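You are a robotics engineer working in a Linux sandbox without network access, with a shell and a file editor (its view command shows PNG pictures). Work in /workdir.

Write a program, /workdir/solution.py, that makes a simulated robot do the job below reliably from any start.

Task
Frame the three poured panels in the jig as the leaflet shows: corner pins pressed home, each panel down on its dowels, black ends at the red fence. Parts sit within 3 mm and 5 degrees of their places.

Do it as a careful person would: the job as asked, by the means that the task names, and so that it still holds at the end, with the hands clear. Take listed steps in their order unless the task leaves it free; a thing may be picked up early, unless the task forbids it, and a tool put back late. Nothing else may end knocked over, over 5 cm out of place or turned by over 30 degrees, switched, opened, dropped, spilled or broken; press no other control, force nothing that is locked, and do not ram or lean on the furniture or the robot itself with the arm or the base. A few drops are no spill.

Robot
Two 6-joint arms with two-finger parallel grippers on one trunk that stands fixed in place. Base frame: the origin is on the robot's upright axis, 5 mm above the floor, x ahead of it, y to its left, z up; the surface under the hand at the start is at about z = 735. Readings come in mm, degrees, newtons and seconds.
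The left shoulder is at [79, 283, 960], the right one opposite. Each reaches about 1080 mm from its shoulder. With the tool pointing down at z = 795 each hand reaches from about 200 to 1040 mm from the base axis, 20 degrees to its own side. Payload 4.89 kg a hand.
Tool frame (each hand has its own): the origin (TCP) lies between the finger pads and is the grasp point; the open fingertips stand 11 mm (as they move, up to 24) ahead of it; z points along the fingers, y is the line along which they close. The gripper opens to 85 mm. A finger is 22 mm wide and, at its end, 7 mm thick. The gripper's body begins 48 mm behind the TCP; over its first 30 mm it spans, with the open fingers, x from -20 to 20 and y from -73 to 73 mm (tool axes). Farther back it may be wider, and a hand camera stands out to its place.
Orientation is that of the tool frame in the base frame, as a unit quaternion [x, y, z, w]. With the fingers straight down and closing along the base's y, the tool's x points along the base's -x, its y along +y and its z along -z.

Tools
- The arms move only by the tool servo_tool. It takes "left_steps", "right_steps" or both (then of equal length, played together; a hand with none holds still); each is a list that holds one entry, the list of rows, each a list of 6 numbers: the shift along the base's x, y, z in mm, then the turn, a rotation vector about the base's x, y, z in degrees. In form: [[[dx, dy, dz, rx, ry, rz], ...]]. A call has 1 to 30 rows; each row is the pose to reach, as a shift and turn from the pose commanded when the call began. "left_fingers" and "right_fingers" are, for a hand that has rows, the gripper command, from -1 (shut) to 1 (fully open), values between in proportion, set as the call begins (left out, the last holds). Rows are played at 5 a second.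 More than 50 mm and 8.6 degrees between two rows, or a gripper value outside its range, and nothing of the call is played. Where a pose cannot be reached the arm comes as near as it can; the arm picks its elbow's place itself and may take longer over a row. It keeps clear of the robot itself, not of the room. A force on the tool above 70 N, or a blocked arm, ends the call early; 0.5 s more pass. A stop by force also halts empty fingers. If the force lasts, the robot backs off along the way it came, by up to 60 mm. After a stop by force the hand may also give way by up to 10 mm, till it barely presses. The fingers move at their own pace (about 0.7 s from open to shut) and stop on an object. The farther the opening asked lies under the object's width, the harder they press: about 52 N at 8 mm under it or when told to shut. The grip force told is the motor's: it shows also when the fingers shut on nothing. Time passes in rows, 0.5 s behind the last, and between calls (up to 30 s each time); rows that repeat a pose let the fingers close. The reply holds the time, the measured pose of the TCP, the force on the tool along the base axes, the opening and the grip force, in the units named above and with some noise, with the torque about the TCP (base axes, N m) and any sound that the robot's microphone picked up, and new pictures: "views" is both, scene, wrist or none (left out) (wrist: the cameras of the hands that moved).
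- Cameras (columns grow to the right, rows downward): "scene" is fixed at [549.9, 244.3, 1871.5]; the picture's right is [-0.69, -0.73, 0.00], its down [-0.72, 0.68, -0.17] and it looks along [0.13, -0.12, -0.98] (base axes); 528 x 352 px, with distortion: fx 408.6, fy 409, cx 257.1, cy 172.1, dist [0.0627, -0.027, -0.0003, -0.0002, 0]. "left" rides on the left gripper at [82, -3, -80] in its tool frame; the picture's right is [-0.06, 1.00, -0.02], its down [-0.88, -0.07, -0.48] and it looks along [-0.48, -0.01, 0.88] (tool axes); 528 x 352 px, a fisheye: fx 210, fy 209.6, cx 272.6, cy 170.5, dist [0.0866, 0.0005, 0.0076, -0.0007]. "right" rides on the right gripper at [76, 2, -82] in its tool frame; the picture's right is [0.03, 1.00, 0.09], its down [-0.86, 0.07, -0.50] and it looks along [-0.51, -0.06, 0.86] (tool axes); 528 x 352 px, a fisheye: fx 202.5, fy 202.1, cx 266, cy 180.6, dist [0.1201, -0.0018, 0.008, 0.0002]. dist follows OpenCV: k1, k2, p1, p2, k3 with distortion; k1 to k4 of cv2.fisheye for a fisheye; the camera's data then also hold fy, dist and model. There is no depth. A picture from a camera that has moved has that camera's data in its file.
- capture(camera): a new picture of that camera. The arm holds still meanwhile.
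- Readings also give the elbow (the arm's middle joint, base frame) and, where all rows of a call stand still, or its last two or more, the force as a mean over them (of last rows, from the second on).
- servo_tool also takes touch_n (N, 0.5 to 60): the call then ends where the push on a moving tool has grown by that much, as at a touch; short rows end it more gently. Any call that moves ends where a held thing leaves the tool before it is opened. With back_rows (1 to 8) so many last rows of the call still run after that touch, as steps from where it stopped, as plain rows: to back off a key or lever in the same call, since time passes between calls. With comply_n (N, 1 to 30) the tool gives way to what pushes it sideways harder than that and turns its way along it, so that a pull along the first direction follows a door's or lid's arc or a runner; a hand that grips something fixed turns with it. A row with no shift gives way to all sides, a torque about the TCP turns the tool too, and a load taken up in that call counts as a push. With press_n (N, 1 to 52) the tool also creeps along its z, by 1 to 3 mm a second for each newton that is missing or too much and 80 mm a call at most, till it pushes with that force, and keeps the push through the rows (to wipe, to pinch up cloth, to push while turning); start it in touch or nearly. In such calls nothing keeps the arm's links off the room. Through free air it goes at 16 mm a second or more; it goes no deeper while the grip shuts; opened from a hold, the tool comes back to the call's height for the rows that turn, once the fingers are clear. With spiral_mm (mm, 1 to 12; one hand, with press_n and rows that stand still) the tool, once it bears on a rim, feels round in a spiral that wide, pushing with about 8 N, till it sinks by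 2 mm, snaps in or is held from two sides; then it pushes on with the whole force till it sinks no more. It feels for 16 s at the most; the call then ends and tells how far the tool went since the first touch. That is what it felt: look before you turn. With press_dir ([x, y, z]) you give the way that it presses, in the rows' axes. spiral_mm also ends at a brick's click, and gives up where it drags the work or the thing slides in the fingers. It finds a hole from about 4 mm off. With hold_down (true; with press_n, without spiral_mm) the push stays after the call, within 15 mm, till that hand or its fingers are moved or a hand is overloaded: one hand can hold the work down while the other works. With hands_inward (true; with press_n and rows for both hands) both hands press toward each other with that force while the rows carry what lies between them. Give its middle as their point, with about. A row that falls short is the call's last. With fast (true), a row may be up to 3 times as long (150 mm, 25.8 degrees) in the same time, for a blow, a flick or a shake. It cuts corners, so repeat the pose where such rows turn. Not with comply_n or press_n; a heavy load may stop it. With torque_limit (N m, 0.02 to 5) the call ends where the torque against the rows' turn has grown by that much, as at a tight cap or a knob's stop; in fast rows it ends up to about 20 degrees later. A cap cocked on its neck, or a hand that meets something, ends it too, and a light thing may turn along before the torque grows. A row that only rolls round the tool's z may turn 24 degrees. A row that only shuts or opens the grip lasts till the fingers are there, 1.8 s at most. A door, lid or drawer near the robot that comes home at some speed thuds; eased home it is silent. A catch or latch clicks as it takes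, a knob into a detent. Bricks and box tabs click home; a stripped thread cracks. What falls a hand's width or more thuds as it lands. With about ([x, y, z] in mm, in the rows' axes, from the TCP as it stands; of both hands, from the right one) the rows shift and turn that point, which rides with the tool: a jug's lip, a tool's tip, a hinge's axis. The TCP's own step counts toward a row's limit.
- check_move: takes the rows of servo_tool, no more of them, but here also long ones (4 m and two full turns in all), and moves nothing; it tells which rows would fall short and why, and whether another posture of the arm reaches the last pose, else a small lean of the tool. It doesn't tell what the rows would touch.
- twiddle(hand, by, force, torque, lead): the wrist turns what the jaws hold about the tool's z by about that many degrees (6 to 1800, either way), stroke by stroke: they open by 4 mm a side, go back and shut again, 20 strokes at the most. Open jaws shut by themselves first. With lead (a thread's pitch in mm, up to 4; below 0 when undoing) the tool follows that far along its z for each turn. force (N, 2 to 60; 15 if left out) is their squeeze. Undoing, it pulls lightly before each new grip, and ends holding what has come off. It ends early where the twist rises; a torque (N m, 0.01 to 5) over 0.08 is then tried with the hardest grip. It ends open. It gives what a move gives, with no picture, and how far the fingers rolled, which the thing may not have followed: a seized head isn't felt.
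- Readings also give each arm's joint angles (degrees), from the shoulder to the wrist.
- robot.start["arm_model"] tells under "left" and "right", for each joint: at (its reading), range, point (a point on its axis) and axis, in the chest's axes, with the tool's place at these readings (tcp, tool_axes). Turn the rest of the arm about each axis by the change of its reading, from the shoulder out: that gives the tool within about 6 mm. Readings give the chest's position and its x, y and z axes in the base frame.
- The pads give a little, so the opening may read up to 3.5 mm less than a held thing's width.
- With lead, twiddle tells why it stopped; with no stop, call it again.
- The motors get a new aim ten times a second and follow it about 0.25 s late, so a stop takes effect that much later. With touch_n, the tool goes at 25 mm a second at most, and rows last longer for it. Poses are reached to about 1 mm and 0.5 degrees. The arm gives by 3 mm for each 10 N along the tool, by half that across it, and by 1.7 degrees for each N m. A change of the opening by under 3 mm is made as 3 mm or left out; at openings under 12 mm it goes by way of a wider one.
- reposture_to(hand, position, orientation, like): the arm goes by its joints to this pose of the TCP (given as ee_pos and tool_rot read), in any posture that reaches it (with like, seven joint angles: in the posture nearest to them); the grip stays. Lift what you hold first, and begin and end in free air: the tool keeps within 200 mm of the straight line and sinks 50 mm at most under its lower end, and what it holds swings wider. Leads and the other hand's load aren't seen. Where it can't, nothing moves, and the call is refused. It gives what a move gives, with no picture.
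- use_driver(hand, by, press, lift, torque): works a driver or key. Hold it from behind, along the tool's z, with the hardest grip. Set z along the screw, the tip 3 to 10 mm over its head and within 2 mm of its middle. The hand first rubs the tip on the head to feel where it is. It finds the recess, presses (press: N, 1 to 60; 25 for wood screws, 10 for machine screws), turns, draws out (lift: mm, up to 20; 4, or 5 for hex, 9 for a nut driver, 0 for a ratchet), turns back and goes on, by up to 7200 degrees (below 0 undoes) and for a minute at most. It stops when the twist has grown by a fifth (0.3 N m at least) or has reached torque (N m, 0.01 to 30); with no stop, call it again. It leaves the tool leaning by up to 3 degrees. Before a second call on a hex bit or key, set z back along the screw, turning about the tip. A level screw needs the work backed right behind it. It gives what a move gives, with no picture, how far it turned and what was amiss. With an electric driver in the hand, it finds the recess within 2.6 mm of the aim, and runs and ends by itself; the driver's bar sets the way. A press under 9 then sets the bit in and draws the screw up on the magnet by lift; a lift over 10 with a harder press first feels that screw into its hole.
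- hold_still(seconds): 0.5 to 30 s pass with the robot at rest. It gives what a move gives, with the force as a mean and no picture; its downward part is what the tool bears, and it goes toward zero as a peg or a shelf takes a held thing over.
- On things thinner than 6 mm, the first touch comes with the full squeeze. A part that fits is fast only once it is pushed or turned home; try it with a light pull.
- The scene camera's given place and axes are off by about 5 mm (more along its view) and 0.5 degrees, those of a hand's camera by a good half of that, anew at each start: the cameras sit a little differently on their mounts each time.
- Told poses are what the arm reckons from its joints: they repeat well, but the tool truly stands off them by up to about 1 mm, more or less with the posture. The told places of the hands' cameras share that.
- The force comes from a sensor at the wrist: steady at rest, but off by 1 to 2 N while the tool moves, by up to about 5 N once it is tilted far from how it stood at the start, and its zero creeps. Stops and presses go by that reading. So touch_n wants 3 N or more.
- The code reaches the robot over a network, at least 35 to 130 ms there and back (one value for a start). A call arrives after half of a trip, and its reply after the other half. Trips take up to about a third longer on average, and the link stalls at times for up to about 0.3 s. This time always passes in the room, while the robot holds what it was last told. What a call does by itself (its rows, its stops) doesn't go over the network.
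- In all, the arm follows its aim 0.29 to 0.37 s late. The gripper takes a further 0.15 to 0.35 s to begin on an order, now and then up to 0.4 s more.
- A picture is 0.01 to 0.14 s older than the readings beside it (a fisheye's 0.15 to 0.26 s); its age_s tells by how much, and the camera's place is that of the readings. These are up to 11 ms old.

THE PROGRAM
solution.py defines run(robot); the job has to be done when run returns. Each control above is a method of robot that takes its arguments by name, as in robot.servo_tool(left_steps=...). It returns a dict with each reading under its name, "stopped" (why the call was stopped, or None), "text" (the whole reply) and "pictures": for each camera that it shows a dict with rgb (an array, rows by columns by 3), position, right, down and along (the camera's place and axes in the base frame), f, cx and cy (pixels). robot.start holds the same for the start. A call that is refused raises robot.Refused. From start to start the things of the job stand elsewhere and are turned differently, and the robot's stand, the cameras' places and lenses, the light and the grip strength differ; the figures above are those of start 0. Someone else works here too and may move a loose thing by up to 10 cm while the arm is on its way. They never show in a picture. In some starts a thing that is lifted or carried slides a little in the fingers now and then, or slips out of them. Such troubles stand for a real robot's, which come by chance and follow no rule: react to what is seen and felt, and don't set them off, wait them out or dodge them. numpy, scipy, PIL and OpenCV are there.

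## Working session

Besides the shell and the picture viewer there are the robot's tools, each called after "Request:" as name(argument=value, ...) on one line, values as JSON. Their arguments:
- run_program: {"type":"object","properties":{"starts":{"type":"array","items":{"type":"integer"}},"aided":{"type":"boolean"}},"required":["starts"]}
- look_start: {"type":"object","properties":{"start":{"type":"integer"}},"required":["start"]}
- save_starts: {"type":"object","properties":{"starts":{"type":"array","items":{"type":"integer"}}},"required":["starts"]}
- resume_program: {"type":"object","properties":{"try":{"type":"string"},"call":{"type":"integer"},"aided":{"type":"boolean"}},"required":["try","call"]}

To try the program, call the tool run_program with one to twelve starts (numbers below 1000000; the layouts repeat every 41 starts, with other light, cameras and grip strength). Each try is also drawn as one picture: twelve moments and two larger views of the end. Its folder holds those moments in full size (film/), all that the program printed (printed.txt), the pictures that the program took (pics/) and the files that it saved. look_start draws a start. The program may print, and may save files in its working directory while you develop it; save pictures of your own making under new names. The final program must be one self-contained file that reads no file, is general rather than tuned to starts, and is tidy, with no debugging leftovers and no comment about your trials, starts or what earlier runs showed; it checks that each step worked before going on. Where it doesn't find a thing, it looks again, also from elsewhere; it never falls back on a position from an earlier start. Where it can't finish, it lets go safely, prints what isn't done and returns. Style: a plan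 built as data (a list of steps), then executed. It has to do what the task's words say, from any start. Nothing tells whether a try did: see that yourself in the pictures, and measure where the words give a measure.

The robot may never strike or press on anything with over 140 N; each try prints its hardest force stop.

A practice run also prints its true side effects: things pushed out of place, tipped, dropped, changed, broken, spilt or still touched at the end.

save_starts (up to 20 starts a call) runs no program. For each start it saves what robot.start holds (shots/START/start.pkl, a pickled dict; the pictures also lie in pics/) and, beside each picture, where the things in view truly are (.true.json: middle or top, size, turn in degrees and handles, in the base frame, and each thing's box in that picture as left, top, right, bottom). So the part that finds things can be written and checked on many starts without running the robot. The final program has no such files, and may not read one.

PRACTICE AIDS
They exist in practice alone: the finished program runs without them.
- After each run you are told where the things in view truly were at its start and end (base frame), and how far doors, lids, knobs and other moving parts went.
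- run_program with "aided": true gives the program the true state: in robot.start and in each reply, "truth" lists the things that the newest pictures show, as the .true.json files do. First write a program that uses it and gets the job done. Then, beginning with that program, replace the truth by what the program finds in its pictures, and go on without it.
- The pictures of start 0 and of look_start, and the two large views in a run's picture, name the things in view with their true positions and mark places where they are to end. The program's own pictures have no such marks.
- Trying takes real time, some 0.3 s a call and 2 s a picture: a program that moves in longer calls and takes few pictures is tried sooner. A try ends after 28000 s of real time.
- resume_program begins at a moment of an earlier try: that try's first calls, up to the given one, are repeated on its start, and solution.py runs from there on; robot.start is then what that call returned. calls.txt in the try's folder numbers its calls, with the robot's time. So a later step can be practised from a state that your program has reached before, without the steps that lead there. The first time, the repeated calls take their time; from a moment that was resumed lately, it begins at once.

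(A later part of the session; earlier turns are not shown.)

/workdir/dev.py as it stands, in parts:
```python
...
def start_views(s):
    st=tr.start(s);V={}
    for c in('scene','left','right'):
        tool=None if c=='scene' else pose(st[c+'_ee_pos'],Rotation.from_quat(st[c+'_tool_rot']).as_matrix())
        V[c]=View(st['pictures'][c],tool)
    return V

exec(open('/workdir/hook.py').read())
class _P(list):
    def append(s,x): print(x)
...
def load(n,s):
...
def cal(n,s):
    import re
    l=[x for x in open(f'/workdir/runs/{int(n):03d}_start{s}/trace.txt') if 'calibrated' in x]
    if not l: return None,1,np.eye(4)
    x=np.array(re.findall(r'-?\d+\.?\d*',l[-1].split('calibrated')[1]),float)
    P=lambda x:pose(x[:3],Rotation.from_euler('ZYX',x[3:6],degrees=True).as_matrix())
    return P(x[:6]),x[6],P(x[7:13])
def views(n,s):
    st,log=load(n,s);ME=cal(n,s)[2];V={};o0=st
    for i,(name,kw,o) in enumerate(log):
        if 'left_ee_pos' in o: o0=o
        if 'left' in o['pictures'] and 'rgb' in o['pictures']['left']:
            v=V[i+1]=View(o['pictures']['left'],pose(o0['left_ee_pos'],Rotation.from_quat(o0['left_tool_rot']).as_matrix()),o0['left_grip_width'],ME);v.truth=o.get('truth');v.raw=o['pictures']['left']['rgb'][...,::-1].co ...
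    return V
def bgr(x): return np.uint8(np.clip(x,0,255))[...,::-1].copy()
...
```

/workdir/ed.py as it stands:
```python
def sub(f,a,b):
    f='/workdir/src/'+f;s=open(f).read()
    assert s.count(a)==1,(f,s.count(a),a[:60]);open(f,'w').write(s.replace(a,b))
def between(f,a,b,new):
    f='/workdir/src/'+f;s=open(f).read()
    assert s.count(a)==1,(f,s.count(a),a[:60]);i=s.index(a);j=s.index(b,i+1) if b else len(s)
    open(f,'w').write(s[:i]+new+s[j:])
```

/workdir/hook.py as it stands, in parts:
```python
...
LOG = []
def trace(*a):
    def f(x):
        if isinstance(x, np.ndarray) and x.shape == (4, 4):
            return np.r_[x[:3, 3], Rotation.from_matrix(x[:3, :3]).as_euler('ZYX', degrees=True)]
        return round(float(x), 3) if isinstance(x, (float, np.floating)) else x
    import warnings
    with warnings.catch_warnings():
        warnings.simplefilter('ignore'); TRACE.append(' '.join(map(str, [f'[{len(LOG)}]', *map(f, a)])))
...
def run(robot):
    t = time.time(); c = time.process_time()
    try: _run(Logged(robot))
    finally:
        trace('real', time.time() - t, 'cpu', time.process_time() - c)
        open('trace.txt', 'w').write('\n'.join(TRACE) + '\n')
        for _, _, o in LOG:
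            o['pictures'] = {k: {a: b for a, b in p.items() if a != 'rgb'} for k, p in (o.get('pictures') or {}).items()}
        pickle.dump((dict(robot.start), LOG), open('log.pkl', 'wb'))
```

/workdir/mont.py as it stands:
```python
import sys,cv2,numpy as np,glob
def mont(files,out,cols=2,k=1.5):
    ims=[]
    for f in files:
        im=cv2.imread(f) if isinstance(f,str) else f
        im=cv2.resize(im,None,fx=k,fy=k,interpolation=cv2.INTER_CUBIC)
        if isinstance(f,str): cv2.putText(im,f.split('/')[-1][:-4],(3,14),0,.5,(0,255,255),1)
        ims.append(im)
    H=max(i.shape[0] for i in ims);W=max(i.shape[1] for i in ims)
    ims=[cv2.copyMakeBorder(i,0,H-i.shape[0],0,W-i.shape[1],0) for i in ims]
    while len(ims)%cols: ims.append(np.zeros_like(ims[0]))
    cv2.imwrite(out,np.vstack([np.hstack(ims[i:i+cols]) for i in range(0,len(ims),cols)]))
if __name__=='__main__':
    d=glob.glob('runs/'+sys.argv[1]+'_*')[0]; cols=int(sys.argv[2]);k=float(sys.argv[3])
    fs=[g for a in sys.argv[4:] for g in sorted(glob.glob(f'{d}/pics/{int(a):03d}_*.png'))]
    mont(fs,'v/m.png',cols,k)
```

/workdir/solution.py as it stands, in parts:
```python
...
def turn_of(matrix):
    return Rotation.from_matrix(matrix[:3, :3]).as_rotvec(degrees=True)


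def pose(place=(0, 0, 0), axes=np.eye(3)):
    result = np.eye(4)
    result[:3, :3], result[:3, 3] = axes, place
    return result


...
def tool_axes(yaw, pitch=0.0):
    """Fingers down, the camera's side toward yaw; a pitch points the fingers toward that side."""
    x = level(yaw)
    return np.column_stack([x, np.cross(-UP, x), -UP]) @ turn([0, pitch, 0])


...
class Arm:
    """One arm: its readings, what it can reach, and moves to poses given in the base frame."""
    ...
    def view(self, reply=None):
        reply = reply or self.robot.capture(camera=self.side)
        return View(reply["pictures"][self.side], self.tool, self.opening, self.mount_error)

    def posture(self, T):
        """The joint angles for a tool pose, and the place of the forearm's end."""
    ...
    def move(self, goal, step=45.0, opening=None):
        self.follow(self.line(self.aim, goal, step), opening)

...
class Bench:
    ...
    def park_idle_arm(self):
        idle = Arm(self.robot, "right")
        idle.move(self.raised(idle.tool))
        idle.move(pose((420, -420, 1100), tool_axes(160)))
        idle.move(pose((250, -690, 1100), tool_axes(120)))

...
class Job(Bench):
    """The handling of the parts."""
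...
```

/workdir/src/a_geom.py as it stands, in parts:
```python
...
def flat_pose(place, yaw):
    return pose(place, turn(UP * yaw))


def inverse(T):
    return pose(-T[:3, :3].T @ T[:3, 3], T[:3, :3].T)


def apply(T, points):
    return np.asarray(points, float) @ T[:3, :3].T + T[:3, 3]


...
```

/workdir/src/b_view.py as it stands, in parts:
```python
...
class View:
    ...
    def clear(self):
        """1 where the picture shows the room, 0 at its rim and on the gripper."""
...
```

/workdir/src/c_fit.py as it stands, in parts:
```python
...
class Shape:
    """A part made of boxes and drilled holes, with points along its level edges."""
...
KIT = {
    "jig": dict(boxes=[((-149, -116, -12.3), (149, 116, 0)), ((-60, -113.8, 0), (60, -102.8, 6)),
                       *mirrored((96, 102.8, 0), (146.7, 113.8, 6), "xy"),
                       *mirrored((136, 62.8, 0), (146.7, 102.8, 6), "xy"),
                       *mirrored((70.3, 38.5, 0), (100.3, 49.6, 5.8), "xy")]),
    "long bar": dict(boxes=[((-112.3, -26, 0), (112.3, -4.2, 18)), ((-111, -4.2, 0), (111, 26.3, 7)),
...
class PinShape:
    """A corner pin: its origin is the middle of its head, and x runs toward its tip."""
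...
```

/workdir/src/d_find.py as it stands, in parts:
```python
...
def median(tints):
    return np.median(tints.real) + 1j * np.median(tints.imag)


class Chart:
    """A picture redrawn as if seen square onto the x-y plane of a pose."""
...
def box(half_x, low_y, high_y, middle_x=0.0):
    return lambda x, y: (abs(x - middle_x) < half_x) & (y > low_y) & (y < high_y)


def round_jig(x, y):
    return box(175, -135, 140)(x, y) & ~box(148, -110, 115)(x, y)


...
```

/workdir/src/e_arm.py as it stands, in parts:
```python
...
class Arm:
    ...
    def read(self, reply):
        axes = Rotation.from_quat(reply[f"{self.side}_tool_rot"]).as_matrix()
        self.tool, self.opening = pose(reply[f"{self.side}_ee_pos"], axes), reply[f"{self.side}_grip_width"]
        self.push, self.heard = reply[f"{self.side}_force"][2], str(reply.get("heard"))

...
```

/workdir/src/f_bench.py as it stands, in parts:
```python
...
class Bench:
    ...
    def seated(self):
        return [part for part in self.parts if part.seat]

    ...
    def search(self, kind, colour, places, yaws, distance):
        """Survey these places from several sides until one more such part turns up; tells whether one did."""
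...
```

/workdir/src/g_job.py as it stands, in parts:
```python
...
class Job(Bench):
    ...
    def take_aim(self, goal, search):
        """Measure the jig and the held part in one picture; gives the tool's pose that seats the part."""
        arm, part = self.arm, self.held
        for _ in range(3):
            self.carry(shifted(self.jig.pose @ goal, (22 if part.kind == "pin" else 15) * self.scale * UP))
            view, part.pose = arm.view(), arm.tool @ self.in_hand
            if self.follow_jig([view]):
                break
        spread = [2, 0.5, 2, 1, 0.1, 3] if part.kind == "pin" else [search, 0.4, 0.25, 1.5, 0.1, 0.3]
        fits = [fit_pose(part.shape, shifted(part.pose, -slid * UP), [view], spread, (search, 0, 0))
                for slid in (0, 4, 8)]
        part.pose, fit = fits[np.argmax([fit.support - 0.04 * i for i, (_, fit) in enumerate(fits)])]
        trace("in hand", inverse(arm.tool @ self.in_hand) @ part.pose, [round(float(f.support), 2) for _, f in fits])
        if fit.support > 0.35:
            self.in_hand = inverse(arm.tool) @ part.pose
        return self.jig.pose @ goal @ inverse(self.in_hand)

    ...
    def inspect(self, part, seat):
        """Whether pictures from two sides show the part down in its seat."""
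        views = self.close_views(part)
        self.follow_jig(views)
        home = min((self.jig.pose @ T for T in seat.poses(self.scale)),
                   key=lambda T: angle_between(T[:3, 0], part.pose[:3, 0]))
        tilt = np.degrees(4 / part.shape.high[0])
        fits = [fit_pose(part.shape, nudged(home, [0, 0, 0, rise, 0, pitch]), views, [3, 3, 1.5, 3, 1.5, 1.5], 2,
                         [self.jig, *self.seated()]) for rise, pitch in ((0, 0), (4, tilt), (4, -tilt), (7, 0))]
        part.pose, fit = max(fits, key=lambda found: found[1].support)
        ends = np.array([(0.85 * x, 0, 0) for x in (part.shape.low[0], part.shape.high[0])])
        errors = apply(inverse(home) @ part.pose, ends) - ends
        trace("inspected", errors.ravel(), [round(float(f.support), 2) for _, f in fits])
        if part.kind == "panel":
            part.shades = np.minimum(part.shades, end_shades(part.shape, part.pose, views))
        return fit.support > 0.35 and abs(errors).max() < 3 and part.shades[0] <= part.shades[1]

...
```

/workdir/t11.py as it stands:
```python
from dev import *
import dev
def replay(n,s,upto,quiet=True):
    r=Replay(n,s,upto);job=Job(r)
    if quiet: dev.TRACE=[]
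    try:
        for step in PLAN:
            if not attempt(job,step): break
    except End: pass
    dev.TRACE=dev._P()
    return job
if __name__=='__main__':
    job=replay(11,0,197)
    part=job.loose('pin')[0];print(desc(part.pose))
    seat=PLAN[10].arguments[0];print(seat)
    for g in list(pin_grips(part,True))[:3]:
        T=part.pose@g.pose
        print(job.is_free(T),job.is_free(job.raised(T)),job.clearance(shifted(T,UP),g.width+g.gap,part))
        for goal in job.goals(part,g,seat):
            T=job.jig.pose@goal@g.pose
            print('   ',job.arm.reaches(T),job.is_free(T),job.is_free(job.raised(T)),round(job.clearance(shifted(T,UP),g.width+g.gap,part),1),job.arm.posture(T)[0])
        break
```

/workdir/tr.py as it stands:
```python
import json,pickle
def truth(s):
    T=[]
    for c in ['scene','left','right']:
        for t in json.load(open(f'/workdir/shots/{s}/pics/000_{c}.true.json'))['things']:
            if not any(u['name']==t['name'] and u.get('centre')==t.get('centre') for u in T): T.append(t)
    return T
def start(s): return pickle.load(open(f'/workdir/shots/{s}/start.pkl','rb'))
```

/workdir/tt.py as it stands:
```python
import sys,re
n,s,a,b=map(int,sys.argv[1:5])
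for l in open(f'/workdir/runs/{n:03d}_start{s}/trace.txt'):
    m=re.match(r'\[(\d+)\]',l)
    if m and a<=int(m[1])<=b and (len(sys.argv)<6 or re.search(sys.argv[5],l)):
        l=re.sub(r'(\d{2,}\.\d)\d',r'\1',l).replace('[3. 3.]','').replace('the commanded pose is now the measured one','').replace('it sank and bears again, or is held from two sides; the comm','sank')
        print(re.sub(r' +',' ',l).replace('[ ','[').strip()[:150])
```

View /workdir/o.png

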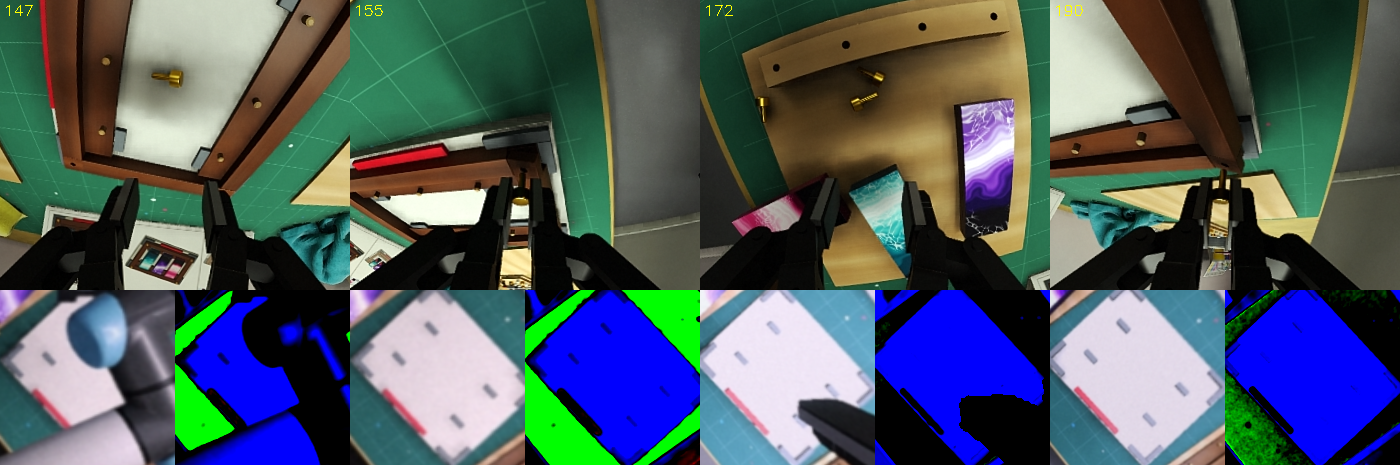

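```bash
cd /workdir && cat > tj.py <<'E'
"""truth of things matching a name, in the jig's frame, over a range of calls (printed when changed)"""
import pickle,sys,re,numpy as np
n,s,a,b=map(int,sys.argv[1:5]);st,log=pickle.load(open(f'/workdir/runs/{n:03d}_start{s}/log.pkl','rb'));J=None;last=None
for i,(nm,kw,o) in enumerate(log,1):
    T=o.get('truth') or []
    J=next((t for t in T if 'jig' in t['name']),J)
    if a<=i<=b and J:
        out=[]
        for t in T:
            if re.search(sys.argv[5],t['name']):
                d=np.subtract(t['centre'],J['centre']);z=complex(*d[:2])*np.exp(-1j*np.radians(J['yaw']))
                if abs(z)<(int(sys.argv[6]) if len(sys.argv)>6 else 190): out.append(f"{t['name'][:5]}({z.real:.0f},{z.imag:.0f},{t['centre'][2]-J['foot_top_z'][0]:.0f} y{(t['yaw']-J['yaw']+180)%360-180:.0f} t{t['tilt']})")
        if out!=last: print(i,*out)
        last=out
E
python3 tj.py 13 22 153 170 "corner|short"; cat > t12.py <<'E'
from dev import *
R=[];M=[];W=[]
for s in range(41):
    V=start_views(s);T=tr.truth(s);j=[t for t in T if 'jig' in t['name']][0];k=j['size'][0]/298
    J=flat_pose([*j['centre'][:2],j['foot_top_z'][1]],j['yaw'])
    for c in ('scene','left','right'):
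        ch=Chart(V[c],J,200,2);x,y,_=apply(inverse(J),ch.points).transpose(2,0,1)/k
        w=box(60,-80,80)(x,y)&ch.seen
        if w.sum()<300 or np.percentile(ch.brightness[w],30)<0.6: continue
        wt=median(ch.tint[w]);W.append([wt.real,wt.imag])
        f=box(55,-122,-96)(x,y)&ch.seen
        if f.sum()>100:
            t=ch.tint[f];t=median(t[t.real>=np.percentile(t.real,90)])
            if t.real>.2: R.append((np.angle(t,deg=True),abs(t),np.angle(t-wt,deg=True),s))
        m=round_jig(x,y)&ch.seen&(ch.tint.real<-0.15)
        if m.sum()>300: t=median(ch.tint[m]);M.append((np.angle(t,deg=True)%360,abs(t),np.angle(t-wt,deg=True)%360,s))
for X in (R,M,W): print(len(X),np.percentile(X,[0,3,50,97,100],axis=0).T[:3])
v=views(13,27)[14];ch=Chart(v,flat_pose((828,73,764),-133),200,2);x,y,_=apply(inverse(ch.pose),ch.points).transpose(2,0,1)/.95
t=ch.tint[box(55,-122,-96)(x,y)];t=median(t[t.real>=np.percentile(t.real,90)]);print(np.angle(t,deg=True),abs(t));t=median(ch.tint[round_jig(x,y)]);print(np.angle(t,deg=True),abs(t))
E
python3 t12.py
```

```text
153 short(116,-1,20 y90 t0) short(-119,-0,23 y90 t19) corne(4,-14,16 y66 t76)
154 short(116,-1,20 y90 t0) short(-119,-0,23 y90 t19) corne(-116,-87,46 y65 t1)
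156 short(116,-1,20 y90 t0) short(-119,-0,23 y90 t19) corne(-113,-85,44 y65 t1)
157 short(116,-1,20 y90 t0) short(-119,-0,23 y90 t19) corne(-113,-84,41 y65 t1)
159 short(116,-1,20 y90 t0) short(-119,-0,23 y90 t19) corne(-113,-85,41 y65 t1)
160 short(116,-1,20 y90 t0) short(-119,-0,23 y90 t19) corne(-112,-85,41 y65 t13)
161 short(116,-1,20 y90 t0) short(-119,-0,23 y90 t19) corne(-100,-86,34 y88 t90)
163 short(116,-1,20 y90 t0) short(-119,-0,23 y90 t19) corne(-101,-88,33 y85 t79)
164 short(116,-1,20 y90 t0) short(-119,-0,23 y90 t19) corne(-101,-86,33 y85 t78)
165 short(116,-1,20 y90 t0) short(-119,-0,23 y90 t19) corne(-100,-85,33 y84 t78)
166 short(116,0,20 y90 t0) short(-119,-0,23 y90 t19) corne(-100,-85,33 y84 t78)
168 short(116,0,20 y90 t0) short(-118,-1,23 y90 t19) corne(-100,-87,34 y90 t90)
112 [[-46.4  -27.85  -0.83  14.15  21.14]
 [  0.29   0.63   1.07   1.71   1.95]
 [-44.53 -26.45   0.98  14.24  16.37]]
121 [[162.37 174.1  201.83 219.79 225.1 ]
 [  0.36   0.47   0.69   1.09   1.25]
 [168.28 175.2  199.65 215.7  220.89]]
121 [[-0.19 -0.07  0.    0.09  0.18]
 [-0.15 -0.1  -0.01  0.05  0.07]]
17.597792 0.8685654
164.92648 0.55041295
```

Request:
save_starts(starts=[68,109,150,191,41,82,123,164,47,88,53,94,56,97,71,112,77,118,62,103])

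```text
shots/68: start.pkl, pics/000_scene.true.json, pics/000_right.true.json, pics/000_left.true.json
shots/109: start.pkl, pics/000_scene.true.json, pics/000_right.true.json, pics/000_left.true.json
shots/150: start.pkl, pics/000_scene.true.json, pics/000_right.true.json, pics/000_left.true.json
shots/191: start.pkl, pics/000_scene.true.json, pics/000_right.true.json, pics/000_left.true.json
shots/41: start.pkl, pics/000_scene.true.json, pics/000_right.true.json, pics/000_left.true.json
shots/82: start.pkl, pics/000_scene.true.json, pics/000_right.true.json, pics/000_left.true.json
shots/123: start.pkl, pics/000_scene.true.json, pics/000_right.true.json, pics/000_left.true.json
shots/164: start.pkl, pics/000_scene.true.json, pics/000_right.true.json, pics/000_left.true.json
shots/47: start.pkl, pics/000_scene.true.json, pics/000_right.true.json, pics/000_left.true.json
shots/88: start.pkl, pics/000_scene.true.json, pics/000_right.true.json, pics/000_left.true.json
shots/53: start.pkl, pics/000_scene.true.json, pics/000_right.true.json, pics/000_left.true.json
shots/94: start.pkl, pics/000_scene.true.json, pics/000_right.true.json, pics/000_left.true.json
shots/56: start.pkl, pics/000_scene.true.json, pics/000_right.true.json, pics/000_left.true.json
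shots/97: start.pkl, pics/000_scene.true.json, pics/000_right.true.json, pics/000_left.true.json
shots/71: start.pkl, pics/000_scene.true.json, pics/000_right.true.json, pics/000_left.true.json
shots/112: start.pkl, pics/000_scene.true.json, pics/000_right.true.json, pics/000_left.true.json
shots/77: start.pkl, pics/000_scene.true.json, pics/000_right.true.json, pics/000_left.true.json
shots/118: start.pkl, pics/000_scene.true.json, pics/000_right.true.json, pics/000_left.true.json
shots/62: start.pkl, pics/000_scene.true.json, pics/000_right.true.json, pics/000_left.true.json
shots/103: start.pkl, pics/000_scene.true.json, pics/000_right.true.json, pics/000_left.true.json
```

```bash
cd /workdir && python3 tt.py 13 22 74 92 | grep -v "STEP\|pick"; cat > e1.py <<'E'
from ed import *
sub('g_job.py','''        spread = [2, 0.5, 2, 1, 0.1, 3] if''','''        trace("_aim", part.kind, part.pose, self.jig.pose, goal)
        spread = [2, 0.5, 2, 1, 0.1, 3] if''')
sub('g_job.py','''        tilt = np.degrees(4''','''        trace("_inspect", part.kind, home, self.jig.pose, [(p.kind, p.pose) for p in self.seated()])
        tilt = np.degrees(4''')
s=open('/workdir/hook.py').read()
s=s.replace('def trace(*a):\n','RAW = []\ndef trace(*a):\n    RAW.append((len(LOG), *[x if not isinstance(x, Exception) else str(x) for x in a]))\n    if a[0].startswith("_"): return\n')
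s=s.replace("        pickle.dump((dict","        pickle.dump(RAW, open('raw.pkl', 'wb'))\n        pickle.dump((dict")
open('/workdir/hook.py','w').write(s)
E
python3 e1.py; cat > t12.py <<'E'
from t11 import *
for s,upto in ((9,999),(19,260),(20,140),(13,999),(22,380))[int(sys.argv[1])::2]:
    dev.RAW.clear();replay(13,s,upto);pickle.dump(dev.RAW,open(f'runs/013_start{s}/raw.pkl','wb'));print(s,dev.RAW[-1][0])
E
(python3 t12.py 0 & python3 t12.py 1; wait) | grep -v Setb
cat >> dev.py <<'E'
def raw(n,s,key=None): return [r for r in pickle.load(open(f'/workdir/runs/{n:03d}_start{s}/raw.pkl','rb')) if key in(None,r[1])]
def runs(*ns): return [(n,int(d.split('start')[1].split('/')[0])) for n in ns for d in sorted(glob.glob(f'/workdir/runs/{n:03d}_start*/raw.pkl'))]
NAME={'long bar':'long','short bar':'short','panel':'poured','pin':'corner','jig':'jig'}
def nearest(v,kind,p): return min([t for t in v.truth if NAME[kind] in t['name']],key=lambda t:np.linalg.norm(t['centre']-p),default=None)
def shape_of(kind,sc): return PinShape(sc) if kind=='pin' else Shape(**KIT[kind],scale=sc)
E
cat > t13.py <<'E'
from dev import *
import collections
R=collections.defaultdict(list)
for n,s in runs(*map(int,sys.argv[1:])):
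    V=views(n,s);J,sc,_=cal(n,s)
    for (k,_,kind,P,Jp,goal),r in zip(raw(n,s,'_aim'),raw(n,s,'in hand')):
        t=nearest(V[k],kind,P[:3,3]);c=(7.8*sc,0,0) if kind=='pin' else (0,0,9*sc)
        R[kind].append(f"{s}:{k}({t['centre'][2]-apply(P,c)[2]:.0f}/{(apply(P@r[2],c)-apply(P,c))[2]:.1f})")
for k in R: print(k,*R[k])
E
python3 t13.py 13; python3 - <<'E'
from dev import *
ims=[cv2.resize(bgr(start_views(s)['scene'].rgb),(270,180),interpolation=cv2.INTER_AREA) for s in (27,68,109,150,191,0,41,82,123,164)]
cv2.imwrite('/workdir/o.png',np.vstack([np.hstack(ims[:5]),np.hstack(ims[5:])]))
E
```

```text
[75] examined short bar [948.4 265.9 754.0 140.5 0.17 0.7 ] 0.973
[78] gripped 20.6 20.6
[80] jig [0.13 -0.05 0. -0.07 -0. 0. ] 0.853 368
[80] in hand [-0.3 -0.53 -6.89 0.16 0.06 0.01] [0.45, 0.61, 0.65]
[82] lowered 0.794 [0.81 1.91 -0.67 0.04 -0.2 -0.17]
[83] press 8 {} [581.9 90.5 798.2] 7.3 None
[90] jig [0.05 -0.12 0. 0.03 0. 0. ] 0.697 736
[90] inspected [0.62 2.19 1.73 0.62 1.59 2.7 ] [0.5, 0.48, 0.47, 0.49]
19 260
13 349
9 327
20 137
22 379
long bar 13:34(-0/0.2) 13:57(-1/0.4) 19:34(-0/-0.9) 19:69(0/-0.7) 20:39(1/1.2) 20:78(1/1.9) 22:34(-0/-0.4) 22:57(-1/-0.5) 9:34(-0/-0.0) 9:53(-0/0.3)
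short bar 13:91(-1/0.1) 13:112(-1/-2.6) 19:88(-2/-0.4) 19:110(-1/-0.2) 22:80(-1/-6.9) 22:99(-1/1.3) 9:72(-0/0.0) 9:109(-0/-2.0)
pin 13:143(2/-1.9) 13:178(-0/0.2) 13:217(0/0.4) 13:280(0/-0.4) 19:152(0/0.1) 19:186(-0/0.0) 19:214(1/0.7) 19:248(-0/0.0) 22:155(1/-5.4) 22:190(-0/0.0) 22:219(0/-0.0) 22:252(-0/-0.3) 22:289(0/0.5) 9:151(-0/-0.0) 9:185(-0/-0.1) 9:219(-1/-0.3) 9:257(-0/0.1)
panel 13:300(-0/0.2) 13:320(-0/-0.1) 13:339(-0/-1.3) 22:330(-2/-3.5) 22:339(3/0.2) 22:363(-1/-2.7) 22:372(2/-0.7) 9:277(-6/-4.7) 9:296(-0/0.2) 9:315(-1/-0.3)
```

View /workdir/o.png

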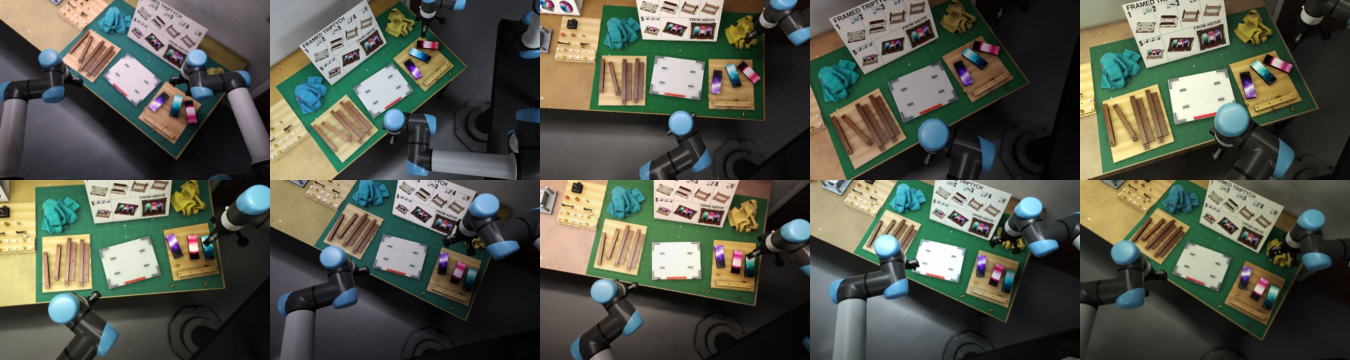

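```bash
cd /workdir && python3 tt.py 13 19 140 262 "lowered|spiralled|press|proud"|cut -c1-70 | sed -n 9,24p; python3 tj.py 13 19 186 262 "corner" | awk '{print $1,$2,$3,$4,$5,$6,$7}' | head -12; python3 - <<'E'
from dev import *
for s in (27,68,109,150,191,0,41,82,123,164):
    print(s,[(t['centre'],t['yaw'],t['size'][0]) for t in tr.truth(s) if 'jig' in t['name']])
E
python3 tt.py 13 20 25 112 "jig|pick|SETB"
```

```text
[189] press 10 {} [826.6 79.5 801.4] 10.7 None
[190] spiralled 16.68
[191] press 10 {'spiral_mm': 3} [824.2 81.9 797. ] 2.4 None sank
[192] spiralled 12.58
[193] press 16 {} [824. 82. 795.3] 14.4 None
[198] pin proud -1.07
[199] press 15 {} [840.2 66.5 793.6] 15.6 None
[200] press 28 {} [841.3 66.1 793.2] 29.0 None
[201] press 40 {} [842.6 65.6 792.8] 39.9 None
[202] press 52 {} [843.2 65.4 792.1] 50.9 None
[202] pin pressed -3.67
[216] lowered 11.11 [-2.23 0.1 -10.9 -0.18 0.12 0.21]
[217] press 16 {} [554.2 -55. 796. ] 6.5 None
[222] pin proud 6.63
[223] press 15 {} [555.8 -59.5 801.3] 16.3 None
[224] press 28 {} [555.6 -59.8 800. ] 28.5 None
186 corne(-124,-93,26 y-42 t0) corne(-127,92,48 y-93 t2)
187 corne(-124,-93,26 y-42 t0) corne(-125,93,45 y-93 t2)
188 corne(-124,-93,26 y-42 t0) corne(-125,93,42 y-93 t2)
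191 corne(-124,-93,26 y-42 t0) corne(-126,90,38 y-94 t3)
193 corne(-124,-93,26 y-42 t0) corne(-126,90,36 y-94 t3)
194 corne(-124,-93,26 y-42 t0) corne(-126,90,37 y-94 t3)
195 corne(-124,-93,26 y-42 t0) corne(-127,77,37 y176 t90)
196 corne(-124,-93,26 y-42 t0) corne(-126,76,37 y176 t90)
198 corne(-124,-93,26 y-42 t0) corne(-127,78,35 y-131 t75)
201 corne(-124,-93,26 y-42 t0) corne(-127,79,35 y-123 t74)
202 corne(-124,-93,26 y-42 t0) corne(-127,79,35 y-122 t74)
203 corne(-124,-93,26 y-42 t0) corne(-126,77,35 y-130 t74)
27 [([828.0, 73.0, 755.0], -133.0, 298.0)]
68 [([828.0, 73.0, 755.0], -133.0, 298.0)]
109 [([828.0, 73.0, 755.0], -133.0, 298.0)]
150 [([828.0, 73.0, 755.0], -133.0, 298.0)]
191 [([828.0, 73.0, 755.0], -133.0, 298.0)]
0 [([729.0, 86.0, 744.0], -118.0, 289.0)]
41 [([729.0, 86.0, 744.0], -118.0, 289.0)]
82 [([728.0, 87.0, 744.0], -118.0, 289.0)]
123 [([729.0, 86.0, 744.0], -118.0, 289.0)]
164 [([729.0, 86.0, 744.0], -118.0, 289.0)]
[34] pick long bar [30.3 -14.5 34.2 0. -10. 180. ] 1.0 True
[39] jig [-1.14 -0.63 -0. 0.12 0. -0. ] 0.903 237
[53] jig [1.66 0.6 -0. -0.01 -0. 0. ] 0.75 474
[57] pick long bar [-30.3 -14.5 34.2 180. -10. 180. ] 1.0 True
[61] SETBACK stopped in row 4 (left hand): the held thing left the tool;
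[73] pick long bar [-30.3 -14.5 34.2 180. -10. 180. ] 1.0 True
[78] jig [0.7 -3.14 0. 0.24 -0. -0. ] 0.773 274
[92] jig [0.45 3.87 -0. -0.25 0. -0. ] 0.714 486
[96] pick short bar [65. 0. 31.2 0. 0. 180. ] 134.29 False
[107] pick short bar [61.6 0. 32.7 0. -10. 180. ] 126.29 False
```

```bash
cd /workdir && sed -n 190,194p runs/013_start19/calls.txt | cut -c1-100; cat src/*.py > solution.py; cat >> solution.py <<'E'

np.set_printoptions(precision=1, suppress=True, linewidth=200)
def trace(*a): pass
def run(robot):
    def call(row=(0,)*6,n=5,**kw):
        o=robot.servo_tool(left_steps=[[list(row)]*n],**kw)
        t=min([t for t in o['truth'] if 'corner' in t['name']],key=lambda t:np.linalg.norm(np.subtract(t['centre'],o['left_ee_pos'])))
        print(kw.get('press_n'),o['left_ee_pos'],o['left_force'],o['left_wrist_torque'],t['centre'],t['tilt'],o.get('heard') or '',(o['stopped'] or '')[:50]);return o
    robot.capture(camera='left')
    for f in (16,22,28,34,40,46): call(press_n=f,press_dir=[0,0,-1])
E
```

```text
190 399.6 s servo_tool
191 404.6 s servo_tool
192 405.6 s servo_tool
193 407.2 s servo_tool
194 408.1 s servo_tool
```

Request:
resume_program(try="013_start19", call=192, aided=true)

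```text
start 19: the program ran to its end; ended at 416 s after 7 calls; force stops 0; side effects: frame short1 is still touched; frame pin1 is still touched; picture: runs/015_start19/film.png
truly, at the start (base frame, mm): framing jig middle [697.0, 5.0, 743.0], turned -119.0 degrees; long frame bar middle [876.0, 258.0, 749.0], turned 132.0 degrees; short frame bar middle [1009.0, 319.0, 749.0], turned -41.0 degrees; long frame bar middle [837.0, 203.0, 749.0], turned 132.0 degrees; short frame bar middle [950.0, 294.0, 749.0], turned 130.0 degrees; pink poured panel middle [450.0, -349.0, 749.0], turned 45.0 degrees; purple poured panel middle [498.0, -304.0, 749.0], turned -135.0 degrees; teal poured panel middle [545.0, -229.0, 749.0], turned -118.0 degrees; corner pin middle [427.0, -48.0, 740.0], turned 100.0 degrees; corner pin middle [362.0, -103.0, 740.0], turned 61.0 degrees; corner pin middle [380.0, -184.0, 755.0], turned 125.0 degrees; corner pin middle [335.0, -138.0, 740.0], turned -74.0 degrees; yellow towel middle [690.0, -464.0, 758.0], its own corners [[640.0, -372.0, 756.0], [621.0, -489.0, 735.0], [775.0, -516.0, 735.0], [686.0, -374.0, 735.0]], 19% lying open; framing leaflet middle [913.0, -203.0, 864.0], turned -132.0 degrees; panel board middle [490.0, -268.0, 746.0], turned -135.0 degrees; frame bar board middle [908.0, 266.0, 737.0], turned -138.0 degrees
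truly, at the end (base frame, mm): framing jig middle [697.0, 4.0, 743.0], turned -120.0 degrees; long frame bar middle [764.0, -33.0, 755.0], turned 60.0 degrees; short frame bar middle [635.0, -104.0, 755.0], turned 150.0 degrees; long frame bar middle [631.0, 42.0, 755.0], turned -120.0 degrees; short frame bar middle [759.0, 113.0, 755.0], turned -30.0 degrees; pink poured panel middle [450.0, -349.0, 749.0], turned 45.0 degrees; purple poured panel middle [498.0, -304.0, 749.0], turned -135.0 degrees; teal poured panel middle [545.0, -229.0, 749.0], turned -118.0 degrees; corner pin middle [839.0, 68.0, 765.0], turned 146.0 degrees; corner pin middle [380.0, -184.0, 755.0], turned 125.0 degrees; corner pin middle [335.0, -138.0, 740.0], turned -74.0 degrees; frame bar board middle [908.0, 266.0, 737.0], turned -138.0 degrees; framing leaflet middle [913.0, -203.0, 864.0], turned -132.0 degrees; teal t-shirt middle [1136.0, 116.0, 766.0], its own corners (two of the hem, then the upper outer ends) [[1073.0, 164.0, 735.0], [1134.0, 124.0, 735.0], [1110.0, 9.0, 735.0], [1144.0, 210.0, 735.0]], the middle of its top edge [1185.0, 45.0, 739.0], 20% lying open; hour marker middle [1172.0, 300.0, 746.0], turned 36.0 degrees; quarter marker middle [1138.0, 372.0, 749.0], turned 50.0 degrees
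16 [824.2, 82.0, 795.4] [-3.1, 1.1, 14.5] [-0.22, -0.12, -0.05] [838.0, 68.0, 770.0] 4  
22 [824.8, 81.7, 790.1] [-2.1, -1.3, 20.1] [-0.28, -0.29, 0.02] [838.0, 68.0, 765.0] 2  
28 [824.9, 81.7, 789.9] [-3.0, -1.4, 27.6] [-0.3, -0.14, -0.02] [839.0, 68.0, 765.0] 1  
34 [825.0, 81.8, 789.8] [-4.3, -1.2, 33.1] [-0.38, -0.11, -0.05] [839.0, 68.0, 765.0] 2  
40 [825.0, 81.9, 789.7] [-5.4, -0.8, 39.6] [-0.47, -0.08, -0.07] [839.0, 68.0, 765.0] 2  
46 [825.0, 81.9, 789.6] [-6.6, -1.1, 47.1] [-0.45, -0.02, -0.05] [839.0, 68.0, 765.0] 2
```

```bash
cd /workdir && cat src/*.py > solution.py; cat >> solution.py <<'E'

np.set_printoptions(precision=1, suppress=True, linewidth=200)
def trace(*a): pass
def run(robot):
    job=Job(robot);job.park_idle_arm();arm=job.arm
    idle=Arm(robot,'right');idle.read(robot.hold_still(seconds=0.5));idle.aim=idle.tool
    v=idle.view()
    c=Chart(v,pose((200,-700,0)),1500,8);im=np.uint8(np.clip(c.rgb*1.8,0,255))[...,::-1].copy()
    for p in ((0,0),(250,-690),(700,0)): cv2.circle(im,(int((p[0]-200)/8+187),int((p[1]+700)/8+187)),3,(0,0,255),-1)
    cv2.imwrite('floor.png',im[::-1])
    arm.move(pose((520,-300,900),tool_axes(180)))
    def ok(T):
        o=robot.check_move(left_steps=[[np.r_[T[:3,3]-arm.aim[:3,3],turn_of(T@inverse(arm.aim))].tolist()]]);return o
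    for p in ((500,-300,800),(300,-400,800)):
        o=ok(pose(p,tool_axes(180)));print({k:str(v)[:330] for k,v in o.items()})
    for P,yaw in (((250,-690,1100),120),((130,-790,1020),100),((20,-800,1020),90)):
        idle.move(pose(P,tool_axes(yaw)));out=[]
        for y in (-200,-300,-400,-500):
            for x in range(420,150,-25):
                if 'other arm' in ok(pose((x,y,800),tool_axes(150)))['text']: break
            out.append(x)
        print(P,idle.posture(idle.aim)[0],out)
E
```

```text
(no output)
```

Request:
resume_program(try="013_start19", call=0, aided=true)

```text
refused: call: 1 to 296 in that try
```

Request:
resume_program(try="013_start19", call=1, aided=true)

```text
start 19: the program ran to its end; ended at 26 s after 109 calls; force stops 0; side effects: none; picture: runs/016_start19/film.png
truly, at the start (base frame, mm): framing jig middle [697.0, 5.0, 743.0], turned -119.0 degrees; long frame bar middle [876.0, 258.0, 749.0], turned 132.0 degrees; short frame bar middle [1009.0, 319.0, 749.0], turned -41.0 degrees; long frame bar middle [837.0, 203.0, 749.0], turned 132.0 degrees; short frame bar middle [950.0, 294.0, 749.0], turned 130.0 degrees; pink poured panel middle [450.0, -349.0, 749.0], turned 45.0 degrees; purple poured panel middle [498.0, -304.0, 749.0], turned -135.0 degrees; teal poured panel middle [545.0, -229.0, 749.0], turned -118.0 degrees; corner pin middle [427.0, -48.0, 740.0], turned 100.0 degrees; corner pin middle [362.0, -103.0, 740.0], turned 61.0 degrees; corner pin middle [380.0, -184.0, 755.0], turned 125.0 degrees; corner pin middle [335.0, -138.0, 740.0], turned -74.0 degrees; yellow towel middle [690.0, -464.0, 758.0], its own corners [[640.0, -372.0, 756.0], [621.0, -489.0, 735.0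], [775.0, -516.0, 735.0], [686.0, -374.0, 735.0]], 19% lying open; framing leaflet middle [913.0, -203.0, 864.0], turned -132.0 degrees; panel board middle [490.0, -268.0, 746.0], turned -135.0 degrees; frame bar board middle [908.0, 266.0, 737.0], turned -138.0 degrees
truly, at the end (base frame, mm): framing jig middle [697.0, 5.0, 743.0], turned -119.0 degrees; long frame bar middle [876.0, 258.0, 749.0], turned 132.0 degrees; short frame bar middle [1009.0, 319.0, 749.0], turned -41.0 degrees; long frame bar middle [837.0, 203.0, 749.0], turned 132.0 degrees; short frame bar middle [950.0, 294.0, 749.0], turned 130.0 degrees; pink poured panel middle [450.0, -349.0, 749.0], turned 45.0 degrees; purple poured panel middle [498.0, -304.0, 749.0], turned -135.0 degrees; teal poured panel middle [545.0, -229.0, 749.0], turned -118.0 degrees; corner pin middle [427.0, -48.0, 740.0], turned 100.0 degrees; corner pin middle [362.0, -103.0, 740.0], turned 61.0 degrees; corner pin middle [380.0, -184.0, 755.0], turned 125.0 degrees; corner pin middle [335.0, -138.0, 740.0], turned -74.0 degrees; panel board middle [490.0, -268.0, 746.0], turned -135.0 degrees; yellow towel middle [690.0, -464.0, 758.0], its own corners [[640.0, -372.0, 756.0], [621.0, -489.0, 735.0], [775.0, -516.0, 735.0], [686.0, -374.0, 735.0]], 19% lying open; framing leaflet middle [913.0, -203.0, 864.0], turned -132.0 degrees
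{'stopped': 'None', 'text': 'every row is in reach', 'every row is in reach': '', 'truth': "[{'name': 'framing jig', 'centre': [697.0, 5.0, 743.0], 'size': [299.0, 233.0, 18.0], 'yaw': -119.0, 'tilt': 0, 'foot_top_z': [734.0, 752.0]}, {'name': 'long frame bar', 'centre': [876.0, 258.0, 749.0], 'size': [271.0, 52.0, 18.0], 'yaw': 132.0, 'tilt': 0, 'foot_top_z': [740.0, 758.0]}, {'name': 'short frame bar', 'centre': [100", 'pictures': '{}'}
{'stopped': 'None', 'text': 'left hand would fall short: row 1 (row 1: the arm would meet the other arm; short by 83.0 mm and 0.0 degrees; no clear posture reaches the last pose from here)', 'left hand would fall short': 'row 1 (row 1: the arm would meet the other arm; short by 83.0 mm and 0.0 degrees; no clear posture reaches the last pose from here)', 'truth': "[{'name': 'framing jig', 'centre': [697.0, 5.0, 743.0], 'size': [299.0, 233.0, 18.0], 'yaw': -119.0, 'tilt': 0, 'foot_top_z': [734.0, 752.0]}, {'name': 'long frame bar', 'centre': [876.0, 258.0, 749.0], 'size': [271.0, 52.0, 18.0], 'yaw': 132.0, 'tilt': 0, 'foot_top_z': [740.0, 758.0]}, {'name': 'short frame bar', 'centre': [100", 'pictures': '{}'}
(250, -690, 1100) [-78.8 -26.6 116.3  89.7  90.  -18.8] [170, 270, 320, 295]
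(130, -790, 1020) [-100.2  -17.2  122.6  105.3   90.   -20.2] [170, 170, 320, 295]
(20, -800, 1020) [-116.5  -16.4  122.   105.6   90.   -26.5] [170, 170, 270, 270]
```

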